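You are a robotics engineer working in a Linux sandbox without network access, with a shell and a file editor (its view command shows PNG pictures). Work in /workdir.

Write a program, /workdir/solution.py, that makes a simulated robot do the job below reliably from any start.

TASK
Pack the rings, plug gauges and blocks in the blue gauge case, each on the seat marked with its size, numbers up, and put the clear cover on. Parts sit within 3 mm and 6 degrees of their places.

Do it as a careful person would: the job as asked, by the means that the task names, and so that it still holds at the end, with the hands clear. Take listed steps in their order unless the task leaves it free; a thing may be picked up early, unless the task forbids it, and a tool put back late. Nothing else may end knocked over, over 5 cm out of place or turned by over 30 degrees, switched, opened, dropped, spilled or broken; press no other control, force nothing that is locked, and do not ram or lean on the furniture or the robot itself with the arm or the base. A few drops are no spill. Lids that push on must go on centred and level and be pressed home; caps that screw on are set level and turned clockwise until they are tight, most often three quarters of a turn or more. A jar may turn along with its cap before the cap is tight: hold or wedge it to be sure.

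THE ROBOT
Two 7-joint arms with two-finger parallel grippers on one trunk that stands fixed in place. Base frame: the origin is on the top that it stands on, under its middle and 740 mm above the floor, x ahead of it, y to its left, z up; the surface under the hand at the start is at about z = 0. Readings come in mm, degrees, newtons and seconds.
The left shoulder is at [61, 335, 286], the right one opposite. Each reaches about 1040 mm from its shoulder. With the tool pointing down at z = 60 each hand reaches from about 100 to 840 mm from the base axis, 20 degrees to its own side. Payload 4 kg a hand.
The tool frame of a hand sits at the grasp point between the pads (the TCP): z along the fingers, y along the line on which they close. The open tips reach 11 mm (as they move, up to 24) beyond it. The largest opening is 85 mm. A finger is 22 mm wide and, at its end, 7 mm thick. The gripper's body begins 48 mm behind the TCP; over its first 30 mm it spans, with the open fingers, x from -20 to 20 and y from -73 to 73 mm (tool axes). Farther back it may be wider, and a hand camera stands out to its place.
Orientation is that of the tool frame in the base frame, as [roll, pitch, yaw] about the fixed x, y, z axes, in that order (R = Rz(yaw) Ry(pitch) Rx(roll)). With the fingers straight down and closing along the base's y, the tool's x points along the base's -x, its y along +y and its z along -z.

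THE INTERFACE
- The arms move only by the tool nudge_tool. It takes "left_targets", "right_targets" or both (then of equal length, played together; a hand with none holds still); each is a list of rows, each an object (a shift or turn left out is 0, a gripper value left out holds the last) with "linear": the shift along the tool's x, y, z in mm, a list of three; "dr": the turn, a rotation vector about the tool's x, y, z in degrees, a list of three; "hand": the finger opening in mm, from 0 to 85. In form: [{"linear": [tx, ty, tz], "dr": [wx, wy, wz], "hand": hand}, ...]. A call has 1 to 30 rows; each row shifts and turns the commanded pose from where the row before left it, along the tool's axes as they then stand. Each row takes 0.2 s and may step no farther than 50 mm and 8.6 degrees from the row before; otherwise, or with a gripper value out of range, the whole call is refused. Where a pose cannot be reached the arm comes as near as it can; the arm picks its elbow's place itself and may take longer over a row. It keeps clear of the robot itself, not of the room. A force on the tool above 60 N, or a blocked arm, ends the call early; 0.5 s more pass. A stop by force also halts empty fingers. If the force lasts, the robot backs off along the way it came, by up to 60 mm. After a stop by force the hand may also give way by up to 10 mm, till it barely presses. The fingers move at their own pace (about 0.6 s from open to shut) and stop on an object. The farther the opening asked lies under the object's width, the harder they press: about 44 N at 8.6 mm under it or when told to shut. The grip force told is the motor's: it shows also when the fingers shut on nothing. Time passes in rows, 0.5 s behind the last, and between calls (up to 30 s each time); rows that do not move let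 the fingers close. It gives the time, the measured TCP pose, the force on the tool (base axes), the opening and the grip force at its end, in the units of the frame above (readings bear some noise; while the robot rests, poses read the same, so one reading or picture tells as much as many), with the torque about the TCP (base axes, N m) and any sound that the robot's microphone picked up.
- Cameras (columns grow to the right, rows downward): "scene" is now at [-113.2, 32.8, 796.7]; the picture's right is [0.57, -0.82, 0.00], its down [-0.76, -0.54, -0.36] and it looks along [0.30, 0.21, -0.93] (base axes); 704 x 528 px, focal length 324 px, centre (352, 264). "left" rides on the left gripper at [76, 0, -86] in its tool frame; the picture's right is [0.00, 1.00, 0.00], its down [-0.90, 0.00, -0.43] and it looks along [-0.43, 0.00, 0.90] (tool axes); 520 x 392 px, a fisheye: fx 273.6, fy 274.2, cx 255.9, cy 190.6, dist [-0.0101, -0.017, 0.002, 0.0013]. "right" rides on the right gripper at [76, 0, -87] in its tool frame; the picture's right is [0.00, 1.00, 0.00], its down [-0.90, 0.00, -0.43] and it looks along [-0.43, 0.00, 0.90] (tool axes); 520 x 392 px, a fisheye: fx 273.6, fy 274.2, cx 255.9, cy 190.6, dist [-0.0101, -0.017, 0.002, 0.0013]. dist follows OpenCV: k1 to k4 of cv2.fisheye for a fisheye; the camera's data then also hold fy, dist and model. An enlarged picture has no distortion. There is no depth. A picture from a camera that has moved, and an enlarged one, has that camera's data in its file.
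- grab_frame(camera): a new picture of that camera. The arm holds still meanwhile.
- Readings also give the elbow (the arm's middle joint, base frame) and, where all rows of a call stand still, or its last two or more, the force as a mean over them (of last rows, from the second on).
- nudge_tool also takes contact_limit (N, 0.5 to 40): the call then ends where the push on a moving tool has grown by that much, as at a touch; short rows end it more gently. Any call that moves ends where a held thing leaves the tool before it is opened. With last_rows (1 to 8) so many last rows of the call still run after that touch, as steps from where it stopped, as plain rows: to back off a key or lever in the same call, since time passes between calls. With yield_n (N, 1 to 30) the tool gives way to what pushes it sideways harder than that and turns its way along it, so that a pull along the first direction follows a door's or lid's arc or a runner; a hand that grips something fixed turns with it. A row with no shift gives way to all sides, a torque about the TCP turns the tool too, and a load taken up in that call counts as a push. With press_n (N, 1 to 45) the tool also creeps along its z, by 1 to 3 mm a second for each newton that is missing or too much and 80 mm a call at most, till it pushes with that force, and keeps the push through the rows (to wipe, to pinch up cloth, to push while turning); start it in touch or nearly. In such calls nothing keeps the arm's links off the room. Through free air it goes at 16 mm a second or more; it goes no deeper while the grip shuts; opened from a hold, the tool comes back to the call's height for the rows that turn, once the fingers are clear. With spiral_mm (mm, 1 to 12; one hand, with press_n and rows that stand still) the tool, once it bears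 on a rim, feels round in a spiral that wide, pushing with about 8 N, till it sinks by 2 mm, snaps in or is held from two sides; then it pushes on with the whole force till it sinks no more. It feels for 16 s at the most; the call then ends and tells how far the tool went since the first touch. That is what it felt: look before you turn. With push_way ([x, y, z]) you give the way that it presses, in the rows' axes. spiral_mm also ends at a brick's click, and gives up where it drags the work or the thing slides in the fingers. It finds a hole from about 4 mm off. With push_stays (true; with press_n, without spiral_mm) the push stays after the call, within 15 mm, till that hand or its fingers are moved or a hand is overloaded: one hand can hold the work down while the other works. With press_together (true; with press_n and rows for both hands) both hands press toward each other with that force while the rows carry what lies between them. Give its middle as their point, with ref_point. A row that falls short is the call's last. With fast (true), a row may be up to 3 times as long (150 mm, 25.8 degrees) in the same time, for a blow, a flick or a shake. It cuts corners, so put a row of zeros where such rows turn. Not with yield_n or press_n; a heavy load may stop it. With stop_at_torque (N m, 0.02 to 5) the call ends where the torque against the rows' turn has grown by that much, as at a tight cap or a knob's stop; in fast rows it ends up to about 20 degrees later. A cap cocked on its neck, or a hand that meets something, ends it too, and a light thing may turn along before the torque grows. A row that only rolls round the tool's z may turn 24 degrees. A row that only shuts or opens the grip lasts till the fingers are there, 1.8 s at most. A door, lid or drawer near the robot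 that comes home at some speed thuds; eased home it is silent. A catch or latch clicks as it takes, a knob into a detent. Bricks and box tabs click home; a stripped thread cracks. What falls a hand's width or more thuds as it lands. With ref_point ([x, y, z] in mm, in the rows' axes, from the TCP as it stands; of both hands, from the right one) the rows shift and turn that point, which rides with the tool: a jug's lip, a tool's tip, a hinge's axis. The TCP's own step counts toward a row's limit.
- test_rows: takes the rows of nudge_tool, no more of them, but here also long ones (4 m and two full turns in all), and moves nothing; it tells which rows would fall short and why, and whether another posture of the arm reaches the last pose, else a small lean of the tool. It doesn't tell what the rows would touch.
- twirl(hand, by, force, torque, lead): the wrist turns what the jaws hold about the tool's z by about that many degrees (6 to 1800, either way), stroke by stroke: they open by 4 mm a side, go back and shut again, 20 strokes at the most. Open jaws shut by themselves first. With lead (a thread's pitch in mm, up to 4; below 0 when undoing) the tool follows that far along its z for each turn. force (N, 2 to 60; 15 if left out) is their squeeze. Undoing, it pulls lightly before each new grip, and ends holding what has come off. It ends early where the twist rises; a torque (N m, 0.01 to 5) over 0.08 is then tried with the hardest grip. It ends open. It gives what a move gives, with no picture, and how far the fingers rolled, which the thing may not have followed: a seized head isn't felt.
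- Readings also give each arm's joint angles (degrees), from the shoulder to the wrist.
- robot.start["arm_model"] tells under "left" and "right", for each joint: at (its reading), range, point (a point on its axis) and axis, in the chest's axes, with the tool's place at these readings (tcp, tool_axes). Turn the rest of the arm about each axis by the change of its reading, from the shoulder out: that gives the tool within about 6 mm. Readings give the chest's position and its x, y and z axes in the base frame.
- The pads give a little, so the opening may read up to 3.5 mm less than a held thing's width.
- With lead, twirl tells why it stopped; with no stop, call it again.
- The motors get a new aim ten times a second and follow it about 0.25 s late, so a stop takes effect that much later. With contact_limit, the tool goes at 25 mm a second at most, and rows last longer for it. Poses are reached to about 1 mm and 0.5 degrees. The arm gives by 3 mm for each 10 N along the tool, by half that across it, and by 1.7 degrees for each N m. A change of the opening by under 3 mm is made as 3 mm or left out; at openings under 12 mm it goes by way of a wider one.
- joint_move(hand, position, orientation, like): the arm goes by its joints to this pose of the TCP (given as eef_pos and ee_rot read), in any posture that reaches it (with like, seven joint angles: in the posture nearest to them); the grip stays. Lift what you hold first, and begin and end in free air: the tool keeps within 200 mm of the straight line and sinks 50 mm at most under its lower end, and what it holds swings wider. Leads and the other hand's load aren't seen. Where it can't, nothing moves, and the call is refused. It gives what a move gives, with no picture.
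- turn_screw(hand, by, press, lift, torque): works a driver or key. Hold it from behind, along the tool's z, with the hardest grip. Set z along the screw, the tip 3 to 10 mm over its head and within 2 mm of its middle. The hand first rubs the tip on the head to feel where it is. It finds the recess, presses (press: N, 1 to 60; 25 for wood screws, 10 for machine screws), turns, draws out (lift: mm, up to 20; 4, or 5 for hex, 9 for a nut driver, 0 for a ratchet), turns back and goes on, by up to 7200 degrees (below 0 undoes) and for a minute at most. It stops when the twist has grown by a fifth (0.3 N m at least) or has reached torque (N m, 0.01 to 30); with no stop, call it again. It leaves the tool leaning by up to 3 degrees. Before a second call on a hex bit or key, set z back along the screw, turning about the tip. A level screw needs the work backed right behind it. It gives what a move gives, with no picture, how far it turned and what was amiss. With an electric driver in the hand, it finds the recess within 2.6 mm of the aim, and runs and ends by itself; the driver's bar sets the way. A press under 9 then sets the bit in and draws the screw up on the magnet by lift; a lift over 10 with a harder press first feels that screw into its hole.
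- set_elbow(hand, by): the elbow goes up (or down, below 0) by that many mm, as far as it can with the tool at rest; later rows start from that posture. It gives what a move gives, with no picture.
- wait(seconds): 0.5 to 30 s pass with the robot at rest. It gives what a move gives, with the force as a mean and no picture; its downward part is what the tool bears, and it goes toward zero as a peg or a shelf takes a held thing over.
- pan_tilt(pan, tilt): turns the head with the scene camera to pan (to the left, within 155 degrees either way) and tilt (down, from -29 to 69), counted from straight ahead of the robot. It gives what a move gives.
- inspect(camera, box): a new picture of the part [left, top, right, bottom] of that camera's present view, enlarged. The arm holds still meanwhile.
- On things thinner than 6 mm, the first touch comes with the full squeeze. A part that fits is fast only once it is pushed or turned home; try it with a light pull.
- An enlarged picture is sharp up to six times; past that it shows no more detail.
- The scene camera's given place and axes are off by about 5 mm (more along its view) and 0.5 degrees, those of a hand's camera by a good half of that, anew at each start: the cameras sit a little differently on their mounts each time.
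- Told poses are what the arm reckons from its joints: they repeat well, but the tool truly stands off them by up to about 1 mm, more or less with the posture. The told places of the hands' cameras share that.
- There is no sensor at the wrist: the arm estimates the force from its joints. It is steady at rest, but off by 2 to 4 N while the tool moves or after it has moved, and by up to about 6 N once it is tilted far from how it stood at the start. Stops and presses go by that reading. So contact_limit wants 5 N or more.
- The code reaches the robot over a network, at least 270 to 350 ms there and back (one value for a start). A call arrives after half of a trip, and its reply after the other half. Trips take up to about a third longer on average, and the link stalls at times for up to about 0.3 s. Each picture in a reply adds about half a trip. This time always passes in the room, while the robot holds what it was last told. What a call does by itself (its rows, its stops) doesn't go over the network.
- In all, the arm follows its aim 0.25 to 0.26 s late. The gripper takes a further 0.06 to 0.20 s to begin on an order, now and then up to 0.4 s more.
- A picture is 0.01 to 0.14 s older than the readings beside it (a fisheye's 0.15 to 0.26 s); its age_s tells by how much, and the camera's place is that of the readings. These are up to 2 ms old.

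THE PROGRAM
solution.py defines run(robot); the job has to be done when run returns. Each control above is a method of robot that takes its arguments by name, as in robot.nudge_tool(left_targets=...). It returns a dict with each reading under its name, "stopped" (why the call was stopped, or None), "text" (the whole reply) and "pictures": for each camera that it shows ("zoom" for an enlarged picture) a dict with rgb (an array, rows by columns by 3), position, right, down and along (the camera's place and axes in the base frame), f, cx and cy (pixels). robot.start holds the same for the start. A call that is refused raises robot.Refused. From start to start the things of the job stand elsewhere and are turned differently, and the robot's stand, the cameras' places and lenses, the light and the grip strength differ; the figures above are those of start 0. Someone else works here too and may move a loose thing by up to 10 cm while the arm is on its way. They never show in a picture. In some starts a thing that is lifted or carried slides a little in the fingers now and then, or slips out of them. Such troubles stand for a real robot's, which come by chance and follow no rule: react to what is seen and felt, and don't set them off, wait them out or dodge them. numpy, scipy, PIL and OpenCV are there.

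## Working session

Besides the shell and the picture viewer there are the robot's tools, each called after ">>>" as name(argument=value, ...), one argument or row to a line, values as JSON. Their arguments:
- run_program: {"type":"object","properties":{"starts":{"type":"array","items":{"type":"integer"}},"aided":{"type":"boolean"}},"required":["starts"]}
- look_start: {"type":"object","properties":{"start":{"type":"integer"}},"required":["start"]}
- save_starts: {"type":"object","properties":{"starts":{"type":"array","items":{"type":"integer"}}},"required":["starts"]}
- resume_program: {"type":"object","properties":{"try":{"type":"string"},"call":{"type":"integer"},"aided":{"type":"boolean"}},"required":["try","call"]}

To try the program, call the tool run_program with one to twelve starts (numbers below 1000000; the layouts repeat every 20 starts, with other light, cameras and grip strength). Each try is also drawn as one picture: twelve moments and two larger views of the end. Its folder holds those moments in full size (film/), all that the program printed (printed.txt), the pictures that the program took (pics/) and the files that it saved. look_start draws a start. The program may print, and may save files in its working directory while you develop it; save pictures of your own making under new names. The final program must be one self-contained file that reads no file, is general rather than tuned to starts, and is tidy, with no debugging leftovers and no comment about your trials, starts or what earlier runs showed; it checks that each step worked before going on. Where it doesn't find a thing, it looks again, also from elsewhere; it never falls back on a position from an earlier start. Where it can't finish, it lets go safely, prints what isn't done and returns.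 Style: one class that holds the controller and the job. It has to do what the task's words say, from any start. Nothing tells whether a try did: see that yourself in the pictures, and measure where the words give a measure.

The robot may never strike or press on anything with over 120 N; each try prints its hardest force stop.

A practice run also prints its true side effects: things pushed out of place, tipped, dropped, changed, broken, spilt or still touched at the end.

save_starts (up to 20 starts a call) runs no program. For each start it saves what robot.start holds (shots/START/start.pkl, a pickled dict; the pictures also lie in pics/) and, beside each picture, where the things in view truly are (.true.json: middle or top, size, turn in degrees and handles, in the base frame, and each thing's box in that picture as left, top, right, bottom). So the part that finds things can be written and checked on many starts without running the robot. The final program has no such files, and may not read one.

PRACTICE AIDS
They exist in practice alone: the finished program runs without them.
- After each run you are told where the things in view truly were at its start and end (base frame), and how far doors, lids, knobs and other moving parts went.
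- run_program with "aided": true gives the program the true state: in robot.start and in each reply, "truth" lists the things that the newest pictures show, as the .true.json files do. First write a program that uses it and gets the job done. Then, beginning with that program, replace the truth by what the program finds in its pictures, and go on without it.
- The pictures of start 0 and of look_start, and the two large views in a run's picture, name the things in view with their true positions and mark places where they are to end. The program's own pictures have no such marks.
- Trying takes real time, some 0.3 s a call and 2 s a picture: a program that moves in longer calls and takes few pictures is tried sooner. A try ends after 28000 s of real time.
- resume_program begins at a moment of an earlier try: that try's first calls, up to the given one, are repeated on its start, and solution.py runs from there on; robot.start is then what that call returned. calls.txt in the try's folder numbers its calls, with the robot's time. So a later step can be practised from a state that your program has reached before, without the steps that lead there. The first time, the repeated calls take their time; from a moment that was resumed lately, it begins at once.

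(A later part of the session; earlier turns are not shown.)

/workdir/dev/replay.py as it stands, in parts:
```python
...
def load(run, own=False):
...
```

```bash
cd /workdir && cat src/p5_job.py | sed -n 420,900p
```

```text
    def view_for(self, thing, view):
        """The view, knowing what hides this thing or blends with it."""
        others = [t for t in self.certain() if t.kind in PARTS and t is not thing]
        if self.load and self.load.thing.kind in PARTS and self.load.thing is not thing:
            others.append(changed(self.load.thing, pose=self.tool() @ self.load.pose, doubt=2))
        screens = shapes([thing], 0)[2:] if thing.kind == "case" else placed(np.eye(4), self.platforms(), -1.5)
        return changed(view, screens=view.screens + screens + shapes(others, 0.5),
                       lookalikes=shapes([t for t in others if t.kind == thing.kind], 0.5))

    def learn_numbers(self, case_pose):
        """Keeps the markings of the plugs' seats, to compare the plugs' own numbers with."""
        labels = {size: case_pose @ shift(x, y, LABEL_TOP) for (kind, size), (x, y, _) in LABELS.items()
                  if kind == "plug" and size not in self.numbers}
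        if labels:
            borders = {size: apply(pose, rectangle(15, 7.5, 0)) for size, pose in labels.items()}
            view = self.view_for(self.case(), self.close_up(np.vstack(list(borders.values()))))
            for size, pose in labels.items():
                text = glyphs(view, pose, 15, 7.5) if in_sight(view, borders[size], grow=2).all() else None
                if text is not None:
                    self.numbers[size] = text

    def read_number(self, plug):
        """The size that is printed on the plug, or None if it cannot be told."""
        view = self.close_up(apply(plug.pose, outline_of(plug)))
        sharp = max((settle(view, changed(plug, size=size), 4) for size in (None, 20)), key=lambda t: t.score)
        radius = grip_width("plug", sharp.size) / 2 - 0.8
        text = glyphs(view, sharp.pose @ shift(z=HEIGHT["plug"]), radius, radius, radius)
        if text is None or len(self.numbers) < 4:
            return None
        likeness = {size: max((text * model).sum(), (np.flip(text) * model).sum())
                    for size, model in self.numbers.items()}
        second, best = sorted(likeness, key=likeness.get)[-2:]
        return best if likeness[best] > 0.7 and likeness[best] - likeness[second] > 0.03 else None

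    def shows_number(self, thing):
        """Whether the working hand's camera sees print on the ring or block where its number belongs."""
        view = self.close_up(apply(thing.pose, corners_of(thing.kind, thing.size)))
        return inkiness(self.view_for(thing, view), thing) > 0.2

    def find_number(self, thing):
        """Turns the entry of a ring or block so that its z is toward its number: beneath it, if none is to be seen."""
        for pose in turnovers(thing):
            thing.pose, face = pose, point_of(pose, z=HEIGHT[thing.kind])
            in_view = lean(pose) < 125 and self.vantage(face, 130, self.mounts, facing=pose[:3, 2])
            if in_view and self.shows_number(thing):
                return

    def hiding_places(self, thing):
        """Where near the thing's entry a block might lie on the stand, which is as grey as it is."""
        grid = list(product(range(-98, 99, 14), (-14, 0, 14), [HEIGHT["stand"] + HEIGHT["block"]]))
        places = [place for stand in self.all_of("stand") for place in apply(stand.pose, grid)]
        return [place for place in places if thing.kind == "block" and norm((place - middle_of(thing))[:2]) < 100]

    def pin_down(self, thing):
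        """Measures from three sides how a thing lies that may have fallen, or finds that it is not there."""
        views, viewpoints, point = [], [], middle_of(thing)
        for distance in (170, 130, 130):
            view = self.good_look(point, distance, viewpoints)
            if view:
                self.take_stock(view)
                views.append(view)
                viewpoints.append(self.tool())
                point = triangulate(views, thing.kind, self.certain(), point)
        self.forget(thing)
        sizes = {"plug": (None, 20), "cover": (None,)}.get(thing.kind) or self.free_sizes(thing.kind)
        views, supports = [self.view_for(thing, view) for view in views], [TABLE] + shapes(self.certain(), 0)
        fits = (however_it_lies(views, thing.kind, sizes, middles, supports)
                for middles in ([point], self.hiding_places(thing)) if views and len(middles))
        found = next((t for t in fits if t and t.score > 0.6), None)
        if found is None:
            self.dismissed.append(thing)
            return
        if abs(bottom_of(found)) < 3:
            found.pose[2, 3] -= bottom_of(found)
        if thing.state == "suspect" and found.size is None and norm(middle_of(found) - middle_of(thing)) < 4:
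            found.size = thing.size
        found.doubt, found.setbacks = 1.5, thing.setbacks
        self.current = found
        self.things = [t for t in self.things if t.kind != found.kind or norm(middle_of(t) - middle_of(found)) > 14]
        self.things.append(found)
        if found.kind in ("ring", "block"):
            self.find_number(found)
        if found.kind == "cover" or found.size in self.free_sizes(found.kind):
            offsets = [apart(found.pose, seat) for seat in likenesses(found.kind, self.seat_of(found))]
            play = 4 if found.kind == "cover" else 2.5
            if lean(found.pose) < 1 and any(distance < play and angle < 8 for distance, angle in offsets):
                found.state = "packed"

    # ------------------------------------------------------------ planning

    def seat_of(self, thing):
        if thing.kind == "cover":
            return self.case().pose @ shift(z=BASE_TOP)
        sizes = self.free_sizes(thing.kind)
        return self.case().pose @ shift(*SEATS[thing.kind, thing.size if thing.size in sizes else sizes[0]])

    def free_spots(self, thing, attitude):
        """Poses in that attitude for the thing at two clear places on the table that both arms reach with ease."""
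        x, y = np.meshgrid(np.arange(220, 580, 20), np.arange(-300, 301, 20))
        spots, obstacles = np.c_[x.ravel(), y.ravel(), np.full(x.size, 10.0)], self.obstacles(thing)
        room = clearance(spots, obstacles, 190 if thing.kind == "cover" else 100)
        merit = room - 0.08 * norm(spots[:, :2] - [390, 0], axis=1)
        first = spots[merit.argmax()]
        second = spots[np.where(norm(spots - first, axis=1) > 120, merit, -np.inf).argmax()]
        poses = np.array([shift(*spot[:2]) @ turn(z=yaw) @ attitude
                          for spot, yaw in product((first, second), range(0, 360, 15))])
        gaps = clearance(apply(poses, skin_of(thing)), obstacles, 15).min(1)
        poses = poses[gaps == gaps.max()]
        return poses if lean(attitude) < 1 else self.handiest(thing, poses)

    def handiest(self, thing, poses):
        """Those of the poses from which the thing is easiest to take again and turn further toward upright."""
        lying = changed(thing, pose=poses[0])
        better = [attitude for attitude in attitudes(thing) if lean(attitude) < lean(poses[0]) - 45][-1]
        costs = np.full(len(poses), np.inf)
        for grip in turning_grips(lying, better)[:8]:
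            alike = poses @ inv(poses[0]) @ grip.poses[0]
            for total, _, _ in self.pick_options(thing, changed(grip, poses=alike)).values():
                costs = np.minimum(costs, grip.cost + total)
        return poses[costs <= costs.min() + 3]

    def effort(self, hand, joints):
        """A small cost for the time that it takes to get that arm into these postures."""
        change_over, calibration = 1.5 * (self.hand not in (None, hand)), hand not in self.mounts
        return abs(joints - unmirrored(self.joints(hand))).max(1) / 250 + change_over + calibration

    def reach_cost(self, hand, ways, obstacles):
        costs, joints = arm_cost(self.arms[hand], ways, obstacles)
        for other, pose in self.barred:
            if other == hand:
                alike = norm(rotation_vector(inv(pose) @ ways[:, 0]), axis=1) < 12
                costs[alike & (norm(ways[:, 0, :3, 3] - pose[:3, 3], axis=1) < 20)] = np.inf
        return costs, joints

    def pick_options(self, thing, grip):
        """For each hand: the cost of each way to take the thing with this grip, with the joints and the opening."""
        obstacles = self.obstacles(thing)
        if thing.state == "measured":  # it may lie against other things, and the cover over the packed parts
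            others = [t for t in self.things if t is not thing and (thing.kind, t.state) != ("cover", "packed")]
            obstacles = TRUNK + placed(np.eye(4), shapes(others), -2)
        ways = (grip.poses @ grip.pose)[:, None] @ np.array([shift(z=-d) for d in (0, 20, CLOSE_BY, 90, STAND_OFF)])
        openings = grip.width + np.array([18, 9])
        costs = np.array([hand_cost(ways, opening, obstacles, [TABLE]) for opening in openings]) + [[0], [0.7]]
        lifts = shift(z=lift_of(thing)) @ ways[:, :4] @ inv(grip.pose)
        gaps = clearance(apply(lifts, skin_of(thing)), obstacles, 15).min((1, 2))
        resting = clearance(apply(thing.pose, skin_of(thing)), obstacles, 15).min()
        common = costs.min(0) + np.where(gaps < min(4, resting - 1), np.inf, 0)
        options = {}
        for hand in HANDS if np.isfinite(common).any() else ():
            reach, joints = self.reach_cost(hand, ways, obstacles)
            there = np.array([self.is_near(hand, pose) for pose in ways[:, -1]])
            total = common + reach + np.where(there, 0, 0.8 + self.effort(hand, joints))
            if np.isfinite(total).any():
                options[hand] = total, joints, openings[costs.argmin(0)]
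        return options

    def place_options(self, thing, goals, grip_pose, width, hand):
        """The cost of setting the thing down in each of these poses with that hand, and its joints at the hover."""
        obstacles, ground = self.obstacles(thing), [TABLE]
        if bottom_of(changed(thing, pose=goals[0])) > 5:
            case = shapes([self.case()], 0)
            posts = [s for s in case[2:] if norm((s.pose - goals[0])[:2, 3]) > 5]
            obstacles, ground = self.obstacles(thing, self.case()) + posts, ground + case[:2]
        ways = np.array([shift(z=height) for height in (0, 20, 45, HOVER)]) @ (goals @ grip_pose)[:, None]
        reach, joints = self.reach_cost(hand, ways, obstacles)
        return hand_cost(ways, width + 10, obstacles, ground) + reach, joints

    def best_plan(self, thing, grips, goals, limit):
        """The cheapest way to bring the thing to one of the goals, with grips that cost no more than the limit."""
        plans = []
        for grip in grips:
            if grip.cost > min([plan.cost for plan in plans], default=limit) or len(plans) > 15:
                break
            if clearance(apply(grip.pose, self.cargo(grip.width + 9)), solids_of(thing.kind, thing.size), 10).min() < 2:
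                continue
            for hand, (costs, joints, openings) in self.pick_options(thing, grip).items():
                end_costs, end_joints = self.place_options(thing, goals, grip.pose, grip.width, hand)
                totals = grip.cost + costs[:, None] + end_costs + abs(joints[:, None, 6] - end_joints[:, 6]) / 400
                pick, place = np.unravel_index(totals.argmin(), totals.shape)
                if np.isfinite(totals.min()):
                    plans.append(Record(cost=totals.min(), hand=hand, grip=grip, pose=grip.poses[pick],
                                        joints=joints[pick], opening=openings[pick], goal=goals[place]))
        return min(plans, key=lambda plan: plan.cost, default=None)

    def courses(self, thing):
        """Grips for the thing and poses to bring it to, the most useful first, each with whether these are its seat."""
        if stands_on_table(thing) if thing.kind == "cover" else lean(thing.pose) < 1:
            yield seating_grips(thing), likenesses(thing.kind, self.seat_of(thing)), True
        if thing.kind == "cover" or lean(thing.pose) < 1:
            yield seating_grips(thing), self.free_spots(thing, np.eye(4)), False
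        for attitude in attitudes(thing) if thing.kind in PARTS else ():
            if lean(attitude) < lean(thing.pose) + 45:
                yield turning_grips(thing, attitude), self.free_spots(thing, attitude), False

    def plan(self, thing):
        """How to get the thing to its seat, or else to lie so that this is easier; None if there is no way."""
        for grips, goals, direct in self.courses(thing):
            for _ in range(8):
                plan = self.best_plan(thing, grips, goals, 4 if direct else np.inf)
                if plan is None:
                    break
                plan.direct = direct
                tools = plan.pose @ plan.grip.pose, plan.goal @ plan.grip.pose
                if self.hand not in (None, plan.hand) or all(self.can_reach(plan.hand, t, plan.opening) for t in tools):
                    return plan
        return None

    # ------------------------------------------------------------ taking

    def follow(self, thing, view):
        """The thing as the view shows it, even if it has been moved."""
        before = list(self.things)
        self.take_stock(view)
        if not among(thing, self.things):
            fresh = [t for t in self.all_of(thing.kind, "loose") if not among(t, before)]
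            if not fresh:
                raise RuntimeError(f"the {thing.kind} is no longer where it was")
            self.current = thing = min(fresh, key=lambda t: norm(middle_of(t) - middle_of(thing)))
        if settle(self.view_for(thing, view), thing, 6).score < 0.5:
            raise RuntimeError(f"the {thing.kind} does not lie as it seemed to")
        return thing

    def identify(self, thing):
        """Looks at the number of an upright part; tells whether the thing is fit to be taken."""
        if thing.kind == "cover" or lean(thing.pose) > 1:
            return True
        if thing.kind == "plug":
            thing.size = self.read_number(thing)
        elif thing.state == "loose" and not self.shows_number(thing):
            raise RuntimeError(f"the {thing.kind} shows no number on top")
        sizes = self.free_sizes(thing.kind)
        if thing.kind == "plug" and len(sizes) == 1:
            thing.size = sizes[0]
        return thing.size in sizes

    def line_up(self, thing):
        """Brings a hand to stand off from the thing, checks what and where it is, and gives the plan for it."""
        checked, viewpoints = False, []
        for _ in range(10):
            plan = self.plan(thing)
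            if plan is None:
                view = self.good_look(middle_of(thing), 170, viewpoints) if len(viewpoints) < 2 else None
                if view is None:
                    raise RuntimeError(f"no arm can take the {thing.kind} where it is")
                viewpoints.append(self.tool())
                thing, checked = self.follow(thing, view), False
                continue
            if self.hand != plan.hand or plan.hand not in self.mounts:
                self.use(plan.hand)
                if plan.hand not in self.mounts:
                    self.calibrate()
                checked = False
                continue
            tool = plan.pose @ plan.grip.pose
            stand_off = tool @ shift(z=-STAND_OFF)
            if checked and self.is_near(self.hand, stand_off):
                return thing, plan
            checked = False
            if self.travel(stand_off, plan.joints, plan.opening, [tool]):
                thing = self.follow(thing, self.look())
                checked = self.identify(thing)
            if not checked:
                self.barred.append((self.hand, tool))
        raise RuntimeError(f"could not line up on the {thing.kind}")

    def take(self, thing):
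        """Grips and lifts the thing; tells whether it can go straight to its seat."""
        thing, plan = self.line_up(thing)
        thing.pose = plan.pose
        tool = plan.pose @ plan.grip.pose
        self.glide([tool @ shift(z=-STAND_OFF), tool @ shift(z=-CLOSE_BY)], plan.opening)
        seen = settle(self.view_for(thing, self.look()), thing, 6)
        if seen.score < (0.3 if thing.state == "measured" else 0.5) or apart(seen.pose, thing.pose)[0] > 5:
            raise RuntimeError(f"the {thing.kind} has moved")
        if seen.score > 0.5:
            thing.pose = seen.pose
        tool = thing.pose @ plan.grip.pose
        self.glide([tool @ shift(z=8 - CLOSE_BY)])
        if not self.feel(tool, 9):
            raise RuntimeError(f"the fingers met something on their way round the {thing.kind}")
        self.set_fingers(0)
        if not -4.5 < self.opening() - plan.grip.width < 2:
            raise RuntimeError(f"the fingers did not close on the {thing.kind}")
        self.forget(thing)
        self.load = Record(thing=thing, hand=self.hand, width=plan.grip.width, pose=inv(self.tool()) @ thing.pose)
        self.load.pose[1, 3] = inv(plan.grip.pose)[1, 3]  # the pads have centred it
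        lifted = shift(z=lift_of(thing)) @ self.aims[self.hand]
        self.glide([lifted, lifted @ shift(z=-60)], step=25)
        return plan.direct

    # ------------------------------------------------------------ setting down

    def carry(self, goals):
        """Brings the load to hover over one of the goals and gives that one, or None if the arm cannot do it."""
        grip = inv(self.load.pose)
        for _ in range(5):
            costs, joints = self.place_options(self.load.thing, goals, grip, self.load.width, self.hand)
            best = (costs + self.effort(self.hand, joints)).argmin()
            if not np.isfinite(costs[best]):
                break
            tool = goals[best] @ grip
            if self.travel(shift(z=HOVER) @ tool, joints[best], onward=[tool]):
                return goals[best]
            self.barred.append((self.hand, tool))
        return None

    def check_load(self, view):
        """Finds how the load sits in the fingers now: they give sideways, and it may have slid down."""
        tool, view = self.tool(), self.view_for(self.load.thing, view)
        thing, axes = changed(self.load.thing, pose=tool @ self.load.pose), turn(z=heading(tool))
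        swing = 1.0 if thing.kind == "cover" else LOCKED
        seen = fit([view], thing, [0.4, 1.5, 0.7, swing, swing, swing], 3, axes)
        if seen.score < 0.7:
            lower = (changed(thing, pose=shift(z=-drop) @ thing.pose) for drop in (0, 12, 24))
            slid = max((fit([view], guess, [0.4, 1.5, 8, swing, swing, swing], 12, axes) for guess in lower),
                       key=lambda t: t.score)
            seen = slid if slid.score > max(0.6, seen.score + 0.15) else seen
        if seen.score > 0.4:
            self.load.pose = inv(tool) @ seen.pose
        return seen

    def locate_case(self, view):
        """The case's pose as the view shows it."""
        case = self.case()
        spread = 1 + case.doubt
        seen = fit([self.view_for(case, view)], case, [spread, spread, 0.5, LOCKED, LOCKED, spread / 4], 2 * spread)
        if seen.score < (0.3 if labels_seen(seen) > 1 else 0.6) and seen.seen > 20:
            case.doubt = 20
            raise RuntimeError("the case has been moved")
        self.move_case(seen.pose, 0.5)
        return seen.pose

    def aim_at(self, seat):
        """From a new picture: the tool's pose when the load sits at that seat, given in the case's frame."""
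        view = self.look()
        self.check_load(view)
        return self.locate_case(view) @ seat @ inv(self.load.pose)

    def insert(self, seat):
        """Lowers the load into the seat that it hovers over; gives its pose there, and whether it slid in freely."""
        kind, seat = self.load.thing.kind, inv(self.case().pose) @ seat
        depth, home = ENGAGEMENT[kind], shift(z=-4 if kind == "cover" else -1.5)
        hover = self.aims[self.hand]
        for attempt in range(5):
            if attempt:
                self.glide([shift(z=(hover - self.aims[self.hand])[2, 3]) @ self.aims[self.hand]], step=25)
            tool = self.aim_at(seat)
            self.glide([shift(z=depth + 30) @ tool], step=25)
            self.glide([shift(z=depth + 5) @ tool], step=13)
            tool = self.aim_at(seat)
            lag = self.aims[self.hand] @ inv(self.tool())
            probe = turn(z=90 * attempt) @ shift(x=0.9 * bool(attempt)) @ turn(z=-90 * attempt)
            self.play(steps_along(self.aims[self.hand], [probe @ lag @ shift(z=depth + 3) @ tool], 13, 4))
            for force in (10, 20):
                self.feel(shift(z=(home @ tool - self.tool())[2, 3]) @ self.aims[self.hand], force, 3)
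                sunk = depth - (self.tool() - tool)[2, 3]
                if sunk > 0.75 * depth:
                    return self.case().pose @ seat, (attempt, force) == (0, 10)
                if sunk < 0.5:
                    break
        raise RuntimeError(f"the {kind} does not go into its seat")

    def let_go(self, pose, state):
        """Opens the fingers round the load, which rests at that pose, and draws the hand up."""
        thing, width, self.load = self.load.thing, self.load.width, None
        thing.pose, thing.state, thing.doubt = pose, state, 1.5
        self.things.append(thing)
        self.set_fingers(width + 10)
        self.glide([shift(z=HOVER) @ self.aims[self.hand]], step=25)
        return thing

    def set_aside(self):
        """Sets the load on a clear place of the table, as nearly upright as the grip allows."""
        thing = self.load.thing
        spots = (self.carry(self.free_spots(thing, attitude)) for attitude in attitudes(thing))
        spot = next((spot for spot in spots if spot is not None), None)
        if spot is None:
            raise RuntimeError(f"found no place to set the {thing.kind} down")
        if lean(spot) < 1:
            self.check_load(self.look())
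        tool = spot @ inv(self.load.pose)
        self.glide([shift(z=30) @ tool], step=25)
        self.feel(shift(z=-3) @ tool, 8, 3)
        self.let_go(spot, "loose" if lean(spot) < 1 else "measured" if thing.kind == "block" else "suspect")

    def hindrance(self, thing):
        """The part next to a thing that no hand has been able to get at, or None."""
        points = apply(thing.pose, skin_of(thing))
        parts = [t for t in self.certain() if t.kind in PARTS and t is not thing and thing.kind in PARTS]
        gaps = [clearance(points, shapes([t], 0)).min() - 0.3 * HEIGHT[t.kind] + 20 * t.setbacks for t in parts]
        if thing.setbacks and min(gaps, default=np.inf) < 35 and self.plan(thing) is None:
            return parts[np.argmin(gaps)]
        return None

    def pack(self, thing):
        """Takes the thing to its seat, or at least makes that easier."""
        neighbour = self.hindrance(thing)
        if neighbour:
            self.current, neighbour.state = neighbour, "measured"
        direct = self.take(self.current) and not neighbour
        thing = self.load.thing
        seat = self.carry(likenesses(thing.kind, self.seat_of(thing))) if direct else None
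        if seat is None:
            self.set_aside()
            return
        seat, freely = self.insert(seat)
        self.let_go(seat, "suspect")
        if thing.kind == "block" and not freely:  # it may have tipped on the pocket's rim, so it is measured first
            return
        if not self.shows_seated(self.look(), thing):
            raise RuntimeError(f"the {thing.kind} does not sit in its seat")
        thing.state, self.barred = "packed", []

    def shows_seated(self, view, thing):
        seen = fit([self.view_for(thing, view)], thing, [3, 3, 0.5, LOCKED, LOCKED, 2], 5)
        return seen.score > 0.5 and apart(seen.pose, thing.pose)[0] < (4 if thing.kind == "cover" else 1.7)

    def check_seats(self):
        """Looks into the case from up to three sides, till it has seen each part in its seat; tells whether it has."""
        unsure, viewpoints = self.in_state("packed"), []
        while unsure and len(viewpoints) < 3:
            if not self.vantage(point_of(self.case().pose, z=INSERT_TOP), 170, self.mounts, viewpoints):
                raise RuntimeError("no hand can look into the case")
            viewpoints.append(self.tool())
            view = self.look()
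            self.locate_case(view)
            unsure = [t for t in unsure if not self.shows_seated(view, t)]
        for thing in unsure:
            thing.state = "suspect"
        return not unsure

    # ------------------------------------------------------------ the job

    def to_do(self):
        """The things that are next in line: the parts, and the cover once every seat is filled."""
        def rank(thing):
            if thing.state in UNSURE:
                return thing.setbacks // 4, 0, 0, norm(middle_of(thing)[:2] - self.mishap)
            shoulder = (60, 330 * SIDE.get(self.hand, 0))
            stage = 1 if thing.state == "measured" else 2
            return thing.setbacks // 4, stage, (*PARTS, "cover").index(thing.kind), norm(thing.pose[:2, 3] - shoulder)

        kinds = [kind for kind in PARTS if self.free_sizes(kind)] or ["cover"]
        waiting = [t for t in self.things if t.state in UNSURE or (t.kind in kinds and t.state != "packed")]
        return sorted(waiting if self.all_of("case") else [], key=rank)

    def next_thing(self):
        """The thing to deal with next, after a search if something has gone missing; None if there is none."""
        missing = self.missing()
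        self.things = [t for t in self.things if t.state not in UNSURE or t.kind in missing]
        if not self.in_state(*UNSURE) and (missing - self.not_found or not self.to_do()):
            self.survey()
            self.search()
            if not self.in_state(*UNSURE):
                self.not_found = self.missing()
        return next(iter(self.to_do()), None)

    def recover(self):
        """After a setback: notes where a lost load fell, frees the hand, backs it off and looks again."""
        if self.has_slipped():
            lost, hand, self.load = self.load.thing, self.load.hand, None
            lost.pose, lost.state, lost.doubt = shift(*point_of(self.tool(hand), z=15)[:2]), "suspect", 20
            self.things.append(lost)
            self.mishap = lost.pose[:2, 3]
        if self.hand is None:
            return
        if not self.load:
            self.set_fingers(np.clip(self.opening() + 8, 30, 85))
        self.back_off()
        if not self.load:
            self.take_stock(self.look())
        if any(case.doubt >= 20 for case in self.all_of("case")):
            self.survey()
        elif self.current and self.current.setbacks in (2, 4, 6):  # begin afresh from a plain posture
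            self.barred = []
            self.park()

    def step(self):
        """Deals with one thing; tells whether there may be more to do."""
        if self.load:
            self.use(self.load.hand)
```

```bash
cd /workdir && ls runs/026_start323/pics | tr '\n' ' '; echo; cut -c1-200 runs/026_start323/calls.txt | sed -n 150,300p | awk '{printf "%s %s %s | ", $1,$2,$4}'
```

```text
000_left.json 000_left.png 000_right.json 000_right.png 000_scene.json 000_scene.png 009_scene.json 009_scene.png 010_zoom.json 010_zoom.png 011_zoom.json 011_zoom.png 012_zoom.json 012_zoom.png 013_left.json 013_left.png 017_right.json 017_right.png 023_right.json 023_right.png 024_zoom.json 024_zoom.png 028_right.json 028_right.png 032_right.json 032_right.png 038_right.json 038_right.png 039_zoom.json 039_zoom.png 043_right.json 043_right.png 053_right.json 053_right.png 056_right.json 056_right.png 062_right.json 062_right.png 068_right.json 068_right.png 069_zoom.json 069_zoom.png 073_right.json 073_right.png 082_right.json 082_right.png 086_right.json 086_right.png 092_right.json 092_right.png 098_right.json 098_right.png 099_zoom.json 099_zoom.png 103_right.json 103_right.png 112_right.json 112_right.png 115_right.json 115_right.png 121_right.json 121_right.png 127_right.json 127_right.png 128_zoom.json 128_zoom.png 132_right.json 132_right.png 140_right.json 140_right.png 144_right.json 144_right.png 149_right.json 149_right.png 155_right.json 155_right.png 156_zoom.json 156_zoom.png 160_right.json 160_right.png 169_right.json 169_right.png 173_right.json 173_right.png 176_right.json 176_right.png 180_right.json 180_right.png 183_right.json 183_right.png 188_right.json 188_right.png 191_right.json 191_right.png 196_right.json 196_right.png 202_scene.json 202_scene.png 203_zoom.json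 203_zoom.png 204_zoom.json 204_zoom.png 205_zoom.json 205_zoom.png 208_right.json 208_right.png 212_right.json 212_right.png 216_right.json 216_right.png 221_scene.json 221_scene.png 222_zoom.json 222_zoom.png 223_zoom.json 223_zoom.png 224_zoom.json 224_zoom.png 227_right.json 227_right.png 230_right.json 230_right.png 235_right.json 235_right.png 240_scene.json 240_scene.png 241_zoom.json 241_zoom.png 242_zoom.json 242_zoom.png 243_zoom.json 243_zoom.png 246_right.json 246_right.png 249_right.json 249_right.png 252_right.json 252_right.png 256_right.json 256_right.png 259_right.json 259_right.png 262_right.json 262_right.png 265_right.json 265_right.png 269_right.json 269_right.png 272_right.json 272_right.png 275_right.json 275_right.png 280_scene.json 280_scene.png 281_zoom.json 281_zoom.png 282_zoom.json 282_zoom.png 283_zoom.json 283_zoom.png 286_right.json 286_right.png 289_right.json 289_right.png 292_right.json 292_right.png 296_right.json 296_right.png 299_right.json 299_right.png 302_right.json 302_right.png 305_right.json 305_right.png 308_right.json 308_right.png 325_right.json 325_right.png 334_right.json 334_right.png 337_right.json 337_right.png 340_right.json 340_right.png 343_right.json 343_right.png 347_right.json 347_right.png 352_right.json 352_right.png 353_zoom.json 353_zoom.png 357_right.json 357_right.png 364_right.json 364_right.png 368_right.json 368_right.png 373_right.json 373_right.png 378_right.json 378_right.png 379_zoom.json 379_zoom.png 383_right.json 383_right.png 391_right.json 391_right.png 394_right.json 394_right.png 399_right.json 399_right.png 404_right.json 404_right.png 405_zoom.json 405_zoom.png 409_right.json 409_right.png 418_right.json 418_right.png 423_right.json 423_right.png 424_zoom.json 424_zoom.png 428_right.json 428_right.png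 435_right.json 435_right.png 438_right.json 438_right.png 444_right.json 444_right.png 449_right.json 449_right.png 450_zoom.json 450_zoom.png 454_right.json 454_right.png 461_right.json 461_right.png 464_right.json 464_right.png 470_right.json 470_right.png 474_scene.json 474_scene.png 475_zoom.json 475_zoom.png 476_zoom.json 476_zoom.png 477_zoom.json 477_zoom.png 480_right.json 480_right.png 483_right.json 483_right.png 487_right.json 487_right.png 491_scene.json 491_scene.png 492_zoom.json 492_zoom.png 493_zoom.json 493_zoom.png 494_zoom.json 494_zoom.png 497_right.json 497_right.png 500_right.json 500_right.png 504_right.json 504_right.png 508_scene.json 508_scene.png 509_zoom.json 509_zoom.png 510_zoom.json 510_zoom.png 511_zoom.json 511_zoom.png 514_right.json 514_right.png 517_right.json 517_right.png 520_right.json 520_right.png 523_right.json 523_right.png 526_right.json 526_right.png 529_right.json 529_right.png 532_right.json 532_right.png 536_right.json 536_right.png 553_right.json 553_right.png 573_right.json 573_right.png 577_right.json 577_right.png 580_right.json 580_right.png 583_right.json 583_right.png 586_right.json 586_right.png 
150 197.4 grab_frame | 151 198.4 test_rows | 152 202.6 nudge_tool | 153 202.9 grab_frame | 154 205.8 test_rows | 155 207.4 nudge_tool | 156 207.7 grab_frame | 157 208.6 test_rows | 158 215.4 nudge_tool | 159 216.6 nudge_tool | 160 216.9 grab_frame | 161 217.8 test_rows | 162 222.7 nudge_tool | 163 223.0 grab_frame | 164 230.3 nudge_tool | 165 230.6 test_rows | 166 232.0 nudge_tool | 167 232.3 grab_frame | 168 233.5 test_rows | 169 240.3 nudge_tool | 170 241.3 nudge_tool | 171 242.6 pan_tilt | 172 242.9 grab_frame | 173 243.4 inspect | 174 244.5 inspect | 175 245.5 inspect | 176 246.6 test_rows | 177 252.7 nudge_tool | 178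 253.0 grab_frame | 179 254.0 test_rows | 180 258.0 nudge_tool | 181 258.3 grab_frame | 182 259.4 test_rows | 183 266.2 nudge_tool | 184 267.6 nudge_tool | 185 267.9 grab_frame | 186 270.4 test_rows | 187 276.4 nudge_tool | 188 277.7 pan_tilt | 189 278.0 grab_frame | 190 278.5 inspect | 191 279.5 inspect | 192 280.3 inspect | 193 281.2 test_rows | 194 287.2 nudge_tool | 195 287.6 grab_frame | 196 288.6 test_rows | 197 292.6 nudge_tool | 198 292.9 grab_frame | 199 294.1 test_rows | 200 300.9 nudge_tool | 201 301.9 nudge_tool | 202 302.2 grab_frame | 203 305.1 test_rows | 204 311.4 nudge_tool | 205 312.7 pan_tilt | 206 313.0 grab_frame | 207 313.5 inspect | 208 314.6 inspect | 209 315.7 inspect | 210 316.7 test_rows | 211 321.7 nudge_tool | 212 322.0 grab_frame | 213 323.1 test_rows | 214 324.7 nudge_tool | 215 325.0 grab_frame | 216 325.9 test_rows | 217 327.8 nudge_tool | 218 328.1 grab_frame | 219 329.1 test_rows | 220 332.1 nudge_tool | 221 332.5 grab_frame | 222 333.4 test_rows | 223 337.9 nudge_tool | 224 338.2 grab_frame | 225 339.1 test_rows | 226 341.5 nudge_tool | 227 341.8 grab_frame | 228 342.6 test_rows | 229 346.8 nudge_tool | 230 347.1 grab_frame | 231 348.1 test_rows | 232 352.1 nudge_tool | 233 352.4 grab_frame | 234 353.3 test_rows | 235 358.3 nudge_tool | 236 358.6 grab_frame | 237 359.6 test_rows | 238 365.2 nudge_tool | 239 365.5 grab_frame | 240 367.7 test_rows | 241 373.9 nudge_tool | 242 375.3 pan_tilt | 243 375.6 grab_frame | 244 376.1 inspect | 245 377.2 inspect | 246 378.3 inspect | 247 379.4 test_rows | 248 384.4 nudge_tool | 249 384.7 grab_frame | 250 385.8 test_rows | 251 387.4 nudge_tool | 252 387.8 grab_frame | 253 388.8 test_rows | 254 391.1 nudge_tool | 255 391.4 grab_frame | 256 392.5 test_rows | 257 395.5 nudge_tool | 258 395.8 grab_frame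 | 259 396.8 test_rows | 260 401.3 nudge_tool | 261 401.6 grab_frame | 262 402.6 test_rows | 263 404.9 nudge_tool | 264 405.2 grab_frame | 265 406.1 test_rows | 266 410.1 nudge_tool | 267 410.4 grab_frame | 268 411.4 test_rows | 269 415.6 nudge_tool | 270 415.9 grab_frame | 271 416.8 test_rows | 272 417.1 test_rows | 273 417.4 test_rows | 274 417.8 test_rows | 275 418.2 test_rows | 276 419.4 nudge_tool | 277 420.1 test_rows | 278 420.5 test_rows | 279 420.8 test_rows | 280 421.3 test_rows | 281 422.5 nudge_tool | 282 430.5 joint_move | 283 430.8 test_rows | 284 432.0 nudge_tool | 285 432.4 grab_frame | 286 433.6 test_rows | 287 434.0 test_rows | 288 434.5 test_rows | 289 435.7 nudge_tool | 290 453.8 joint_move | 291 454.1 test_rows | 292 455.3 nudge_tool | 293 455.6 grab_frame | 294 456.5 test_rows | 295 461.1 nudge_tool | 296 461.4 grab_frame | 297 462.1 test_rows | 298 466.3 nudge_tool | 299 466.6 grab_frame | 300 467.4 test_rows | 
```

```bash
cd /workdir && python3 - <<'E'
from PIL import Image, ImageDraw
import json
names=['155_right','160_right','169_right','173_right','176_right','180_right','183_right','188_right','191_right','196_right','208_right','212_right']
W=Image.new('RGB',(520*4,392*3))
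for i,n in enumerate(names):
    im=Image.open(f'runs/026_start323/pics/{n}.png').convert('RGB'); ImageDraw.Draw(im).text((5,5),n,fill='yellow')
    W.paste(im,(520*(i%4),392*(i//4)))
    j=json.load(open(f'runs/026_start323/pics/{n}.json')); print(n,j.get('position'),j.get('along'))
W.save('/tmp/m.png')
E
```

```text
155_right [168.5, 231.8, 305.6] [0.1319, -0.1296, -0.9827]
160_right [149.4, 250.4, 204.1] [0.1316, -0.1299, -0.9827]
169_right [163.5, 235.8, 291.6] [0.1316, -0.1298, -0.9827]
173_right [114.9, 240.1, 307.8] [0.4007, -0.1484, -0.9041]
176_right [244.5, 263.7, 267.7] [-0.3267, -0.2789, -0.903]
180_right [224.2, 148.6, 267.7] [-0.2166, 0.3739, -0.9018]
183_right [197.5, 195.0, 267.1] [-0.3565, 0.6142, -0.704]
188_right [160.7, 264.6, 254.9] [-0.1261, 0.2212, -0.9671]
191_right [265.6, 334.6, 217.9] [-0.714, 0.0026, -0.7002]
196_right [275.1, 335.1, 243.2] [-0.714, 0.003, -0.7002]
208_right [309.3, 330.0, 307.1] [-0.2105, -0.3737, -0.9034]
212_right [309.7, 198.0, 266.4] [-0.2149, 0.3734, -0.9024]
```

View /tmp/m.png

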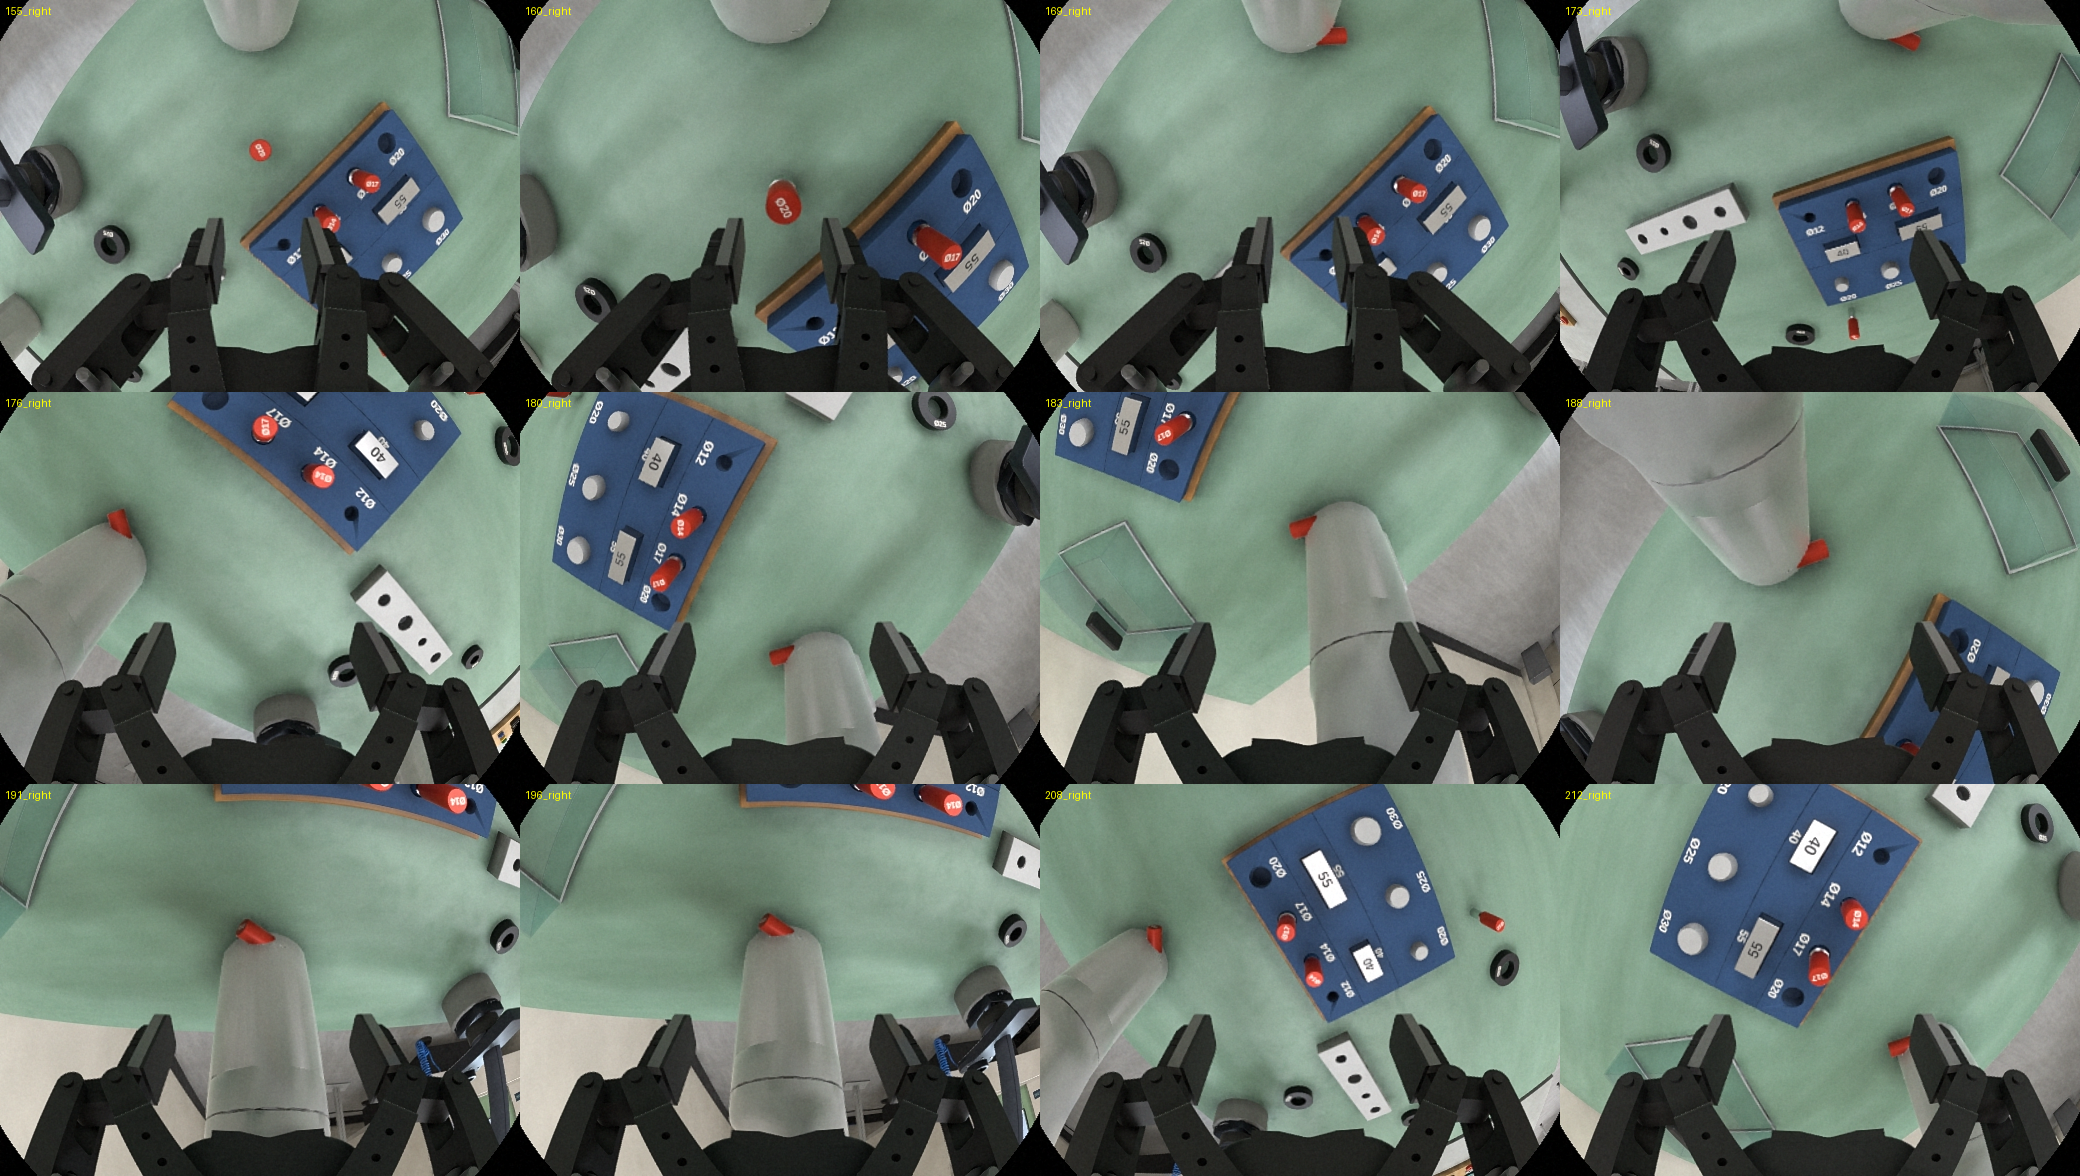

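```bash
cd /workdir && cat src/p5_job.py | sed -n 900,945p; cat dev/dg.sh; cat dev/exp_drop.py; cat dev/tail.py; tail -25 runs/025_start132/printed.txt | cut -c1-220; ls runs/025_start132/ | head -20
```

```text
            self.use(self.load.hand)
            self.set_aside()
        self.current = None
        thing = self.current = self.next_thing()
        if thing is None:
            return False
        if thing.state in UNSURE:
            self.pin_down(thing)
        elif thing.kind != "cover" or not stands_on_table(thing) or self.check_seats():
            self.pack(thing)
        return not self.all_of("cover", "packed")

    def withdraw(self):
        """Lowers whatever is still held till it rests, lets go of it and takes the hand away."""
        if self.load and not self.has_slipped():
            self.use(self.load.hand)
            self.feel(shift(z=-self.tool()[2, 3]) @ self.aims[self.hand], 8)
            width, self.load = self.load.width, None
            self.set_fingers(width + 10)
        self.load = None
        if self.hand:
            self.back_off()
            self.park()

    def run(self):
        setbacks = RuntimeError, ValueError, IndexError, self.robot.Refused  # also of a fit with nothing to go by
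        troubled = False
        for _ in range(70):
            try:
                if troubled:
                    self.recover()
                troubled = False
                if not self.step():
                    break
            except setbacks as setback:
                print(f"Trying again: {setback}.")
                troubled = True
                if self.current and self.current.state != "packed":
                    self.current.state = "suspect"
                    self.current.setbacks += not self.has_slipped()
                    self.mishap = middle_of(self.current)[:2]
        try:
            self.withdraw()
        except setbacks as setback:
            print(f"The hand stays where it is: {setback}.")
        left = [f"{kind} {size}" for kind in PARTS for size in self.free_sizes(kind)]
#!/bin/bash
grep -vE "fit |held |  test:|REFUSED|raised|inserted|  read |stopped: in row . \(.* hand\): the force|calibrated|joint_move|\] == [a-z]|TRUE SLIDE" runs/$1/dev.txt | sed -E 's/TRUE-EST/T-E/; s/ \[ *-?[0-9]+\. [^]]*\]$/&/; s/  +/ /g; s/dismissed;.*/dismissed/; s/(lined up.*direct [A-Za-z]+).*/\1/; s/ [0-9]+s\]/]/' | awk '{ if ($2=="recovered"||$2=="survey"||$2=="search") { o=$1" "$2; for(i=3;i<=NF;i++) if ($i ~ /[?!=]/) o=o" "$i; print o } else print }' | cut -c1-${2:-130}


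# ======================= experiment: drop parts in transit, let the recovery run =======================
class Drop(Dev):
    def __init__(self, robot):
        super().__init__(robot)
        self.rng = np.random.default_rng(int(abs(robot.start["left_eef_pos"][0]) * 10) + SEED)
        self.armed, self.tried = False, set()

    def carry(self, goals):
        key = self.load.thing.kind, self.load.thing.size
        self.armed = key not in self.tried and self.rng.random() < ODDS[key[0]]
        self.tried.add(key)
        return super().carry(goals)

    def play(self, poses, opening=None, **options):
        if not (self.armed and self.load and len(poses) > 3):
            return super().play(poses, opening, **options)
        self.armed = False
        rows = rows_of(self.aims[self.hand], poses, None)[:30]
        k = int(self.rng.choice([self.rng.integers(0, len(rows) - 1), max(0, len(rows) - self.rng.integers(3, 6))]))
        for row in rows[k:]:
            row["hand"] = float(self.load.width + 8)
        self.call("nudge_tool", **{self.hand + "_targets": rows[:k + 3]})
        self.aims[self.hand] = self.tool()
        self.say("DROP", self.load.thing.kind, self.load.thing.size, np.round(self.tool()[:3, 3]))
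        self.load.width = 200
        self.check_grip()


KLASS, MOST_SETBACKS, SEED = Drop, 22, 0
ODDS = dict(block=0.4, plug=0.35, ring=0.35, cover=0.3)


# ======================= development logging =======================
import pickle, time, traceback


def brief(pose):
    return f"{np.round(pose[:3, 3], 1).tolist()} r{np.round(rotation_vector(pose), 1).tolist()}"


class Dev(GaugePacker):
    def __init__(self, robot):
        super().__init__(robot)
        self.log, self.truth, self.file = [], [], open("dev.txt", "w")
        JOB[:] = [self]
        self.keep("start", {}, robot.start)

    def say(self, *a):
        print(f"[{len(self.log) - 1} {self.readings['clock']:.0f}s]", *a, file=self.file, flush=True)

    def keep(self, name, args, reply):
        slim = dict(reply)
        slim["pictures"] = {k: {a: b for a, b in p.items() if a != "rgb"} for k, p in (reply.get("pictures") or {}).items()}
        self.log.append((name, args, slim))

    def call(self, name, **a):
        try:
            r = super().call(name, **a)
        except self.robot.Refused as e:
            self.log.append((name, a, str(e)))
            self.say("REFUSED", name, e)
            raise
        self.keep(name, a, r)
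        if r.get("truth"):
            self.truth = r["truth"]
            if self.load and name == "nudge_tool":
                self.watch()
        if r.get("stopped"):
            self.say("  stopped:", r["stopped"][8:70], np.round(self.tool()[:3, 3], 1))
        if name == "test_rows" and "every row" not in r["text"]:
            self.say("  test:", r["text"][:230].replace("\n", " "))
        if name == "joint_move":
            self.say("  joint_move", np.round(a["like"]), np.round(self.joints()))
        if "sound" in r.get("text", "").lower() or "thud" in r.get("text", ""):
            self.say("  SOUND", [l for l in r["text"].split("\n") if "ound" in l or "thud" in l])
        return r

    def watch(self):
        t = self.nearest(self.load.thing, self.tool() @ self.load.pose)
        if t:
            now = np.r_[apply(inv(self.tool()), [t["centre"]])[0], t["tilt"]]
            old = getattr(self.load, "true", now)
            if norm(now[:3] - old[:3]) > 2.2 or abs(now[3] - old[3]) > 2:
                self.say("  TRUE SLIDE", np.round(now - old, 1), "w", self.opening(), t["centre"], t["tilt"], t["yaw"], "tool", np.round(self.tool()[:3, 3]))
                old = now
            self.load.true = old

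    def nearest(self, thing, pose):
        name = {"ring": "setting ring", "plug": "plug gauge", "block": "length block", "cover": "dust cover", "case": "gauge case"}[thing.kind]
        mid = point_of(pose, z={"case": 24}.get(thing.kind) or HEIGHT[thing.kind] / 2)
        return min((t for t in self.truth if t["name"] == name), key=lambda t: norm(t["centre"] - mid), default=None)

    def true_of(self, thing, pose):
        name = {"ring": "setting ring", "plug": "plug gauge", "block": "length block", "cover": "dust cover", "case": "gauge case"}[thing.kind]
        mid = point_of(pose, z={"case": 24}.get(thing.kind) or HEIGHT[thing.kind] / 2)
        c = [t for t in self.truth if t["name"] == name]
        if not c:
            return ""
        t = min(c, key=lambda t: norm(t["centre"] - mid))
        return f"TRUE-EST {np.round(t['centre'] - mid, 1).tolist()} tilt {t['tilt']} (est {lean(pose):.1f})" + (
            f" dyaw {(t['yaw'] - heading(pose) + 90) % 180 - 90:.1f}" if thing.kind in ("block", "cover", "case") else "")

    def list(self):
        return " ".join(f"{t.kind[:2]}{t.size or ''}{dict(loose='', glimpsed='?', suspect='!', measured='=')[t.state]}({t.pose[0, 3]:.0f},{t.pose[1, 3]:.0f}{',%.0f' % t.pose[2, 3] if abs(t.pose[2, 3]) > 1 else ''}{' lean%.0f' % lean(t.pose) if lean(t.pose) > 1 else ''})" for t in self.things if t.state != "packed")

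    def survey(self):
        super().survey(); self.say("survey", self.list())

    def search(self):
        n = len(self.log); super().search()
        if len(self.log) > n: self.say("search", self.list())

    def pin_down(self, thing):
        self.say("== PIN", thing.kind, thing.size, thing.state, np.round(middle_of(thing)))
        super().pin_down(thing)
        t = self.current
        self.say("  PINNED " + (f"{t.kind} {t.size} {t.state} s{t.score:.2f} n{t.seen} {np.round(t.pose[:3, 3])} {self.true_of(t, t.pose)}" if t is not thing else "dismissed; " + self.list()))

    def shows_number(self, thing):
        r = super().shows_number(thing)
        if not r or thing.state != "loose": self.say("  number", r, f"lean {lean(thing.pose):.0f}")
        return r

    def set_aside(self):
        t = self.load.thing
        super().set_aside(); self.look()
        self.say("  ASIDE", t.state, np.round(t.pose[:3, 3]), self.true_of(t, t.pose))

    def routes(self, goal, joints, opening, raised):
        if raised: self.say("  raised", raised)
        return super().routes(goal, joints, opening, raised)

    def calibrate(self):
        super().calibrate(); self.say("calibrated", self.hand, brief(self.mounts[self.hand]), "case", brief(self.case().pose), list(self.numbers))

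    def line_up(self, thing):
        self.say("==", thing.kind, thing.size, thing.state, np.round(thing.pose[:3, 3]))
        thing, p = super().line_up(thing)
        self.say(f"lined up {thing.kind} {thing.size} {p.hand} tilt {180 - lean(p.pose @ p.grip.pose):.0f}>{180 - lean(p.goal @ p.grip.pose):.0f} w{p.grip.width} to {lean(p.goal):.0f} cost {p.cost:.1f} direct {p.direct}", np.round(thing.pose[:3, 3], 1), self.true_of(thing, thing.pose), np.round(self.joints()))
        return thing, p

    def read_number(self, plug):
        r = super().read_number(plug); self.say("  read", r); return r

    def plan(self, thing):
        r = super().plan(thing)
        if r is None: self.say("  NO PLAN", thing.kind, thing.doubt)
        return r

    def check_load(self, view):
        old = self.load.pose.copy()
        r = super().check_load(view)
        now = inv(self.tool()) @ r.pose
        self.say(f"  held s{r.score:.2f} n{r.seen} w{self.opening():.1f} d", np.round((now - old)[:3, 3], 1), np.round(rotation_vector(now @ inv(old)), 1), self.true_of(r, r.pose))
        return r

    def insert(self, seat):
        r, freely = super().insert(seat)
        self.say("  inserted; foot-seat", np.round((self.tool() @ self.load.pose)[:3, 3] - r[:3, 3], 1), "seat shift", np.round(r[:3, 3] - seat[:3, 3], 1), "F", self.readings[self.hand + "_wrist_force"])
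        if not freely: self.say("  PUSHED")
        return r, freely

    def pack(self, thing):
        super().pack(thing)
        t = self.things[-1]
        if t.state == "packed": self.say("  done", t.kind, t.size, self.true_of(t, t.pose))

    def step(self):
        try:
            return super().step()
        except RuntimeError as e:
            self.say("SETBACK", e); raise
        except (ValueError, IndexError):
            self.say("BUG", traceback.format_exc()); raise

    def recover(self):
        super().recover(); self.say("recovered", self.list())
        self.count = getattr(self, "count", 0) + 1
        if self.count >= MOST_SETBACKS: raise KeyError("too many setbacks")


MOST_SETBACKS = 14
plain_fit = fit


def fit(views, thing, *a, **k):
    import sys
    r = plain_fit(views, thing, *a, **k)
    f = sys._getframe(1)
    who = f.f_code.co_name if f.f_code.co_name != "settle" else f.f_back.f_code.co_name
    if who in ("locate_case", "shows_seated", "take", "follow") and JOB:
        JOB[0].say(f"  fit {who} {r.kind} s{r.score:.2f} n{r.seen} labels {(r.marks[0][:, 6] > 1).sum() // 2} moved", brief(inv(thing.pose) @ r.pose))
    return r


JOB = []
plain_ink = inkiness


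def inkiness(view, thing):
    r = plain_ink(view, thing)
    JOB[0].say(f"  fit ink {thing.kind} {r:.2f}")
    return r


plain_lies = however_it_lies


def however_it_lies(views, *a):
    r = plain_lies(views, *a)
    JOB[0].say(f"  lies s{r.score:.2f} n{r.seen} lean {lean(r.pose):.0f} bottom {bottom_of(r):.1f}" if r else "  lies none")
    return r


def run(robot):
    job, t0 = KLASS(robot), time.time()
    try:
        job.run()
    except Exception:
        job.say(traceback.format_exc()); print(traceback.format_exc()[-150:])
    job.say(f"end; real {time.time() - t0:.0f}s cpu {time.process_time():.0f}s")
    pickle.dump(job.log, open("log.pkl", "wb"))


KLASS = Dev
Trying again: the block slipped out of the fingers.
Trying again: the block slipped out of the fingers.
Trying again: the plug slipped out of the fingers.
Trying again: no arm can take the plug where it is.
Trying again: the plug slipped out of the fingers.
Trying again: no arm can take the plug where it is.
Trying again: no arm can take the plug where it is.
Trying again: no arm can take the plug where it is.
Trying again: the plug slipped out of the fingers.
Trying again: no arm can take the plug where it is.
Trying again: no arm can take the plug where it is.
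Trying again: no arm can take the plug where it is.
Trying again: no arm can take the plug where it is.
Trying again: the ring slipped out of the fingers.
Trying again: no arm can take the plug where it is.
Trying again: no arm can take the plug where it is.
Trying again: no arm can take the plug where it is.
Trying again: no arm can take the plug where it is.
Trying again: no arm can take the plug where it is.
Trying again: no arm can take the plug where it is.
Trying again: no arm can take the plug where it is.
T_SETBACKS: raise KeyError("too many setbacks")
                                    ^^^^^^^^^^^^^^^^^^^^^^^^^^^^^^^^^^^
KeyError: 'too many setbacks'

calls.txt
dev.txt
film
film.png
log.pkl
pics
printed.txt
solution.py
```

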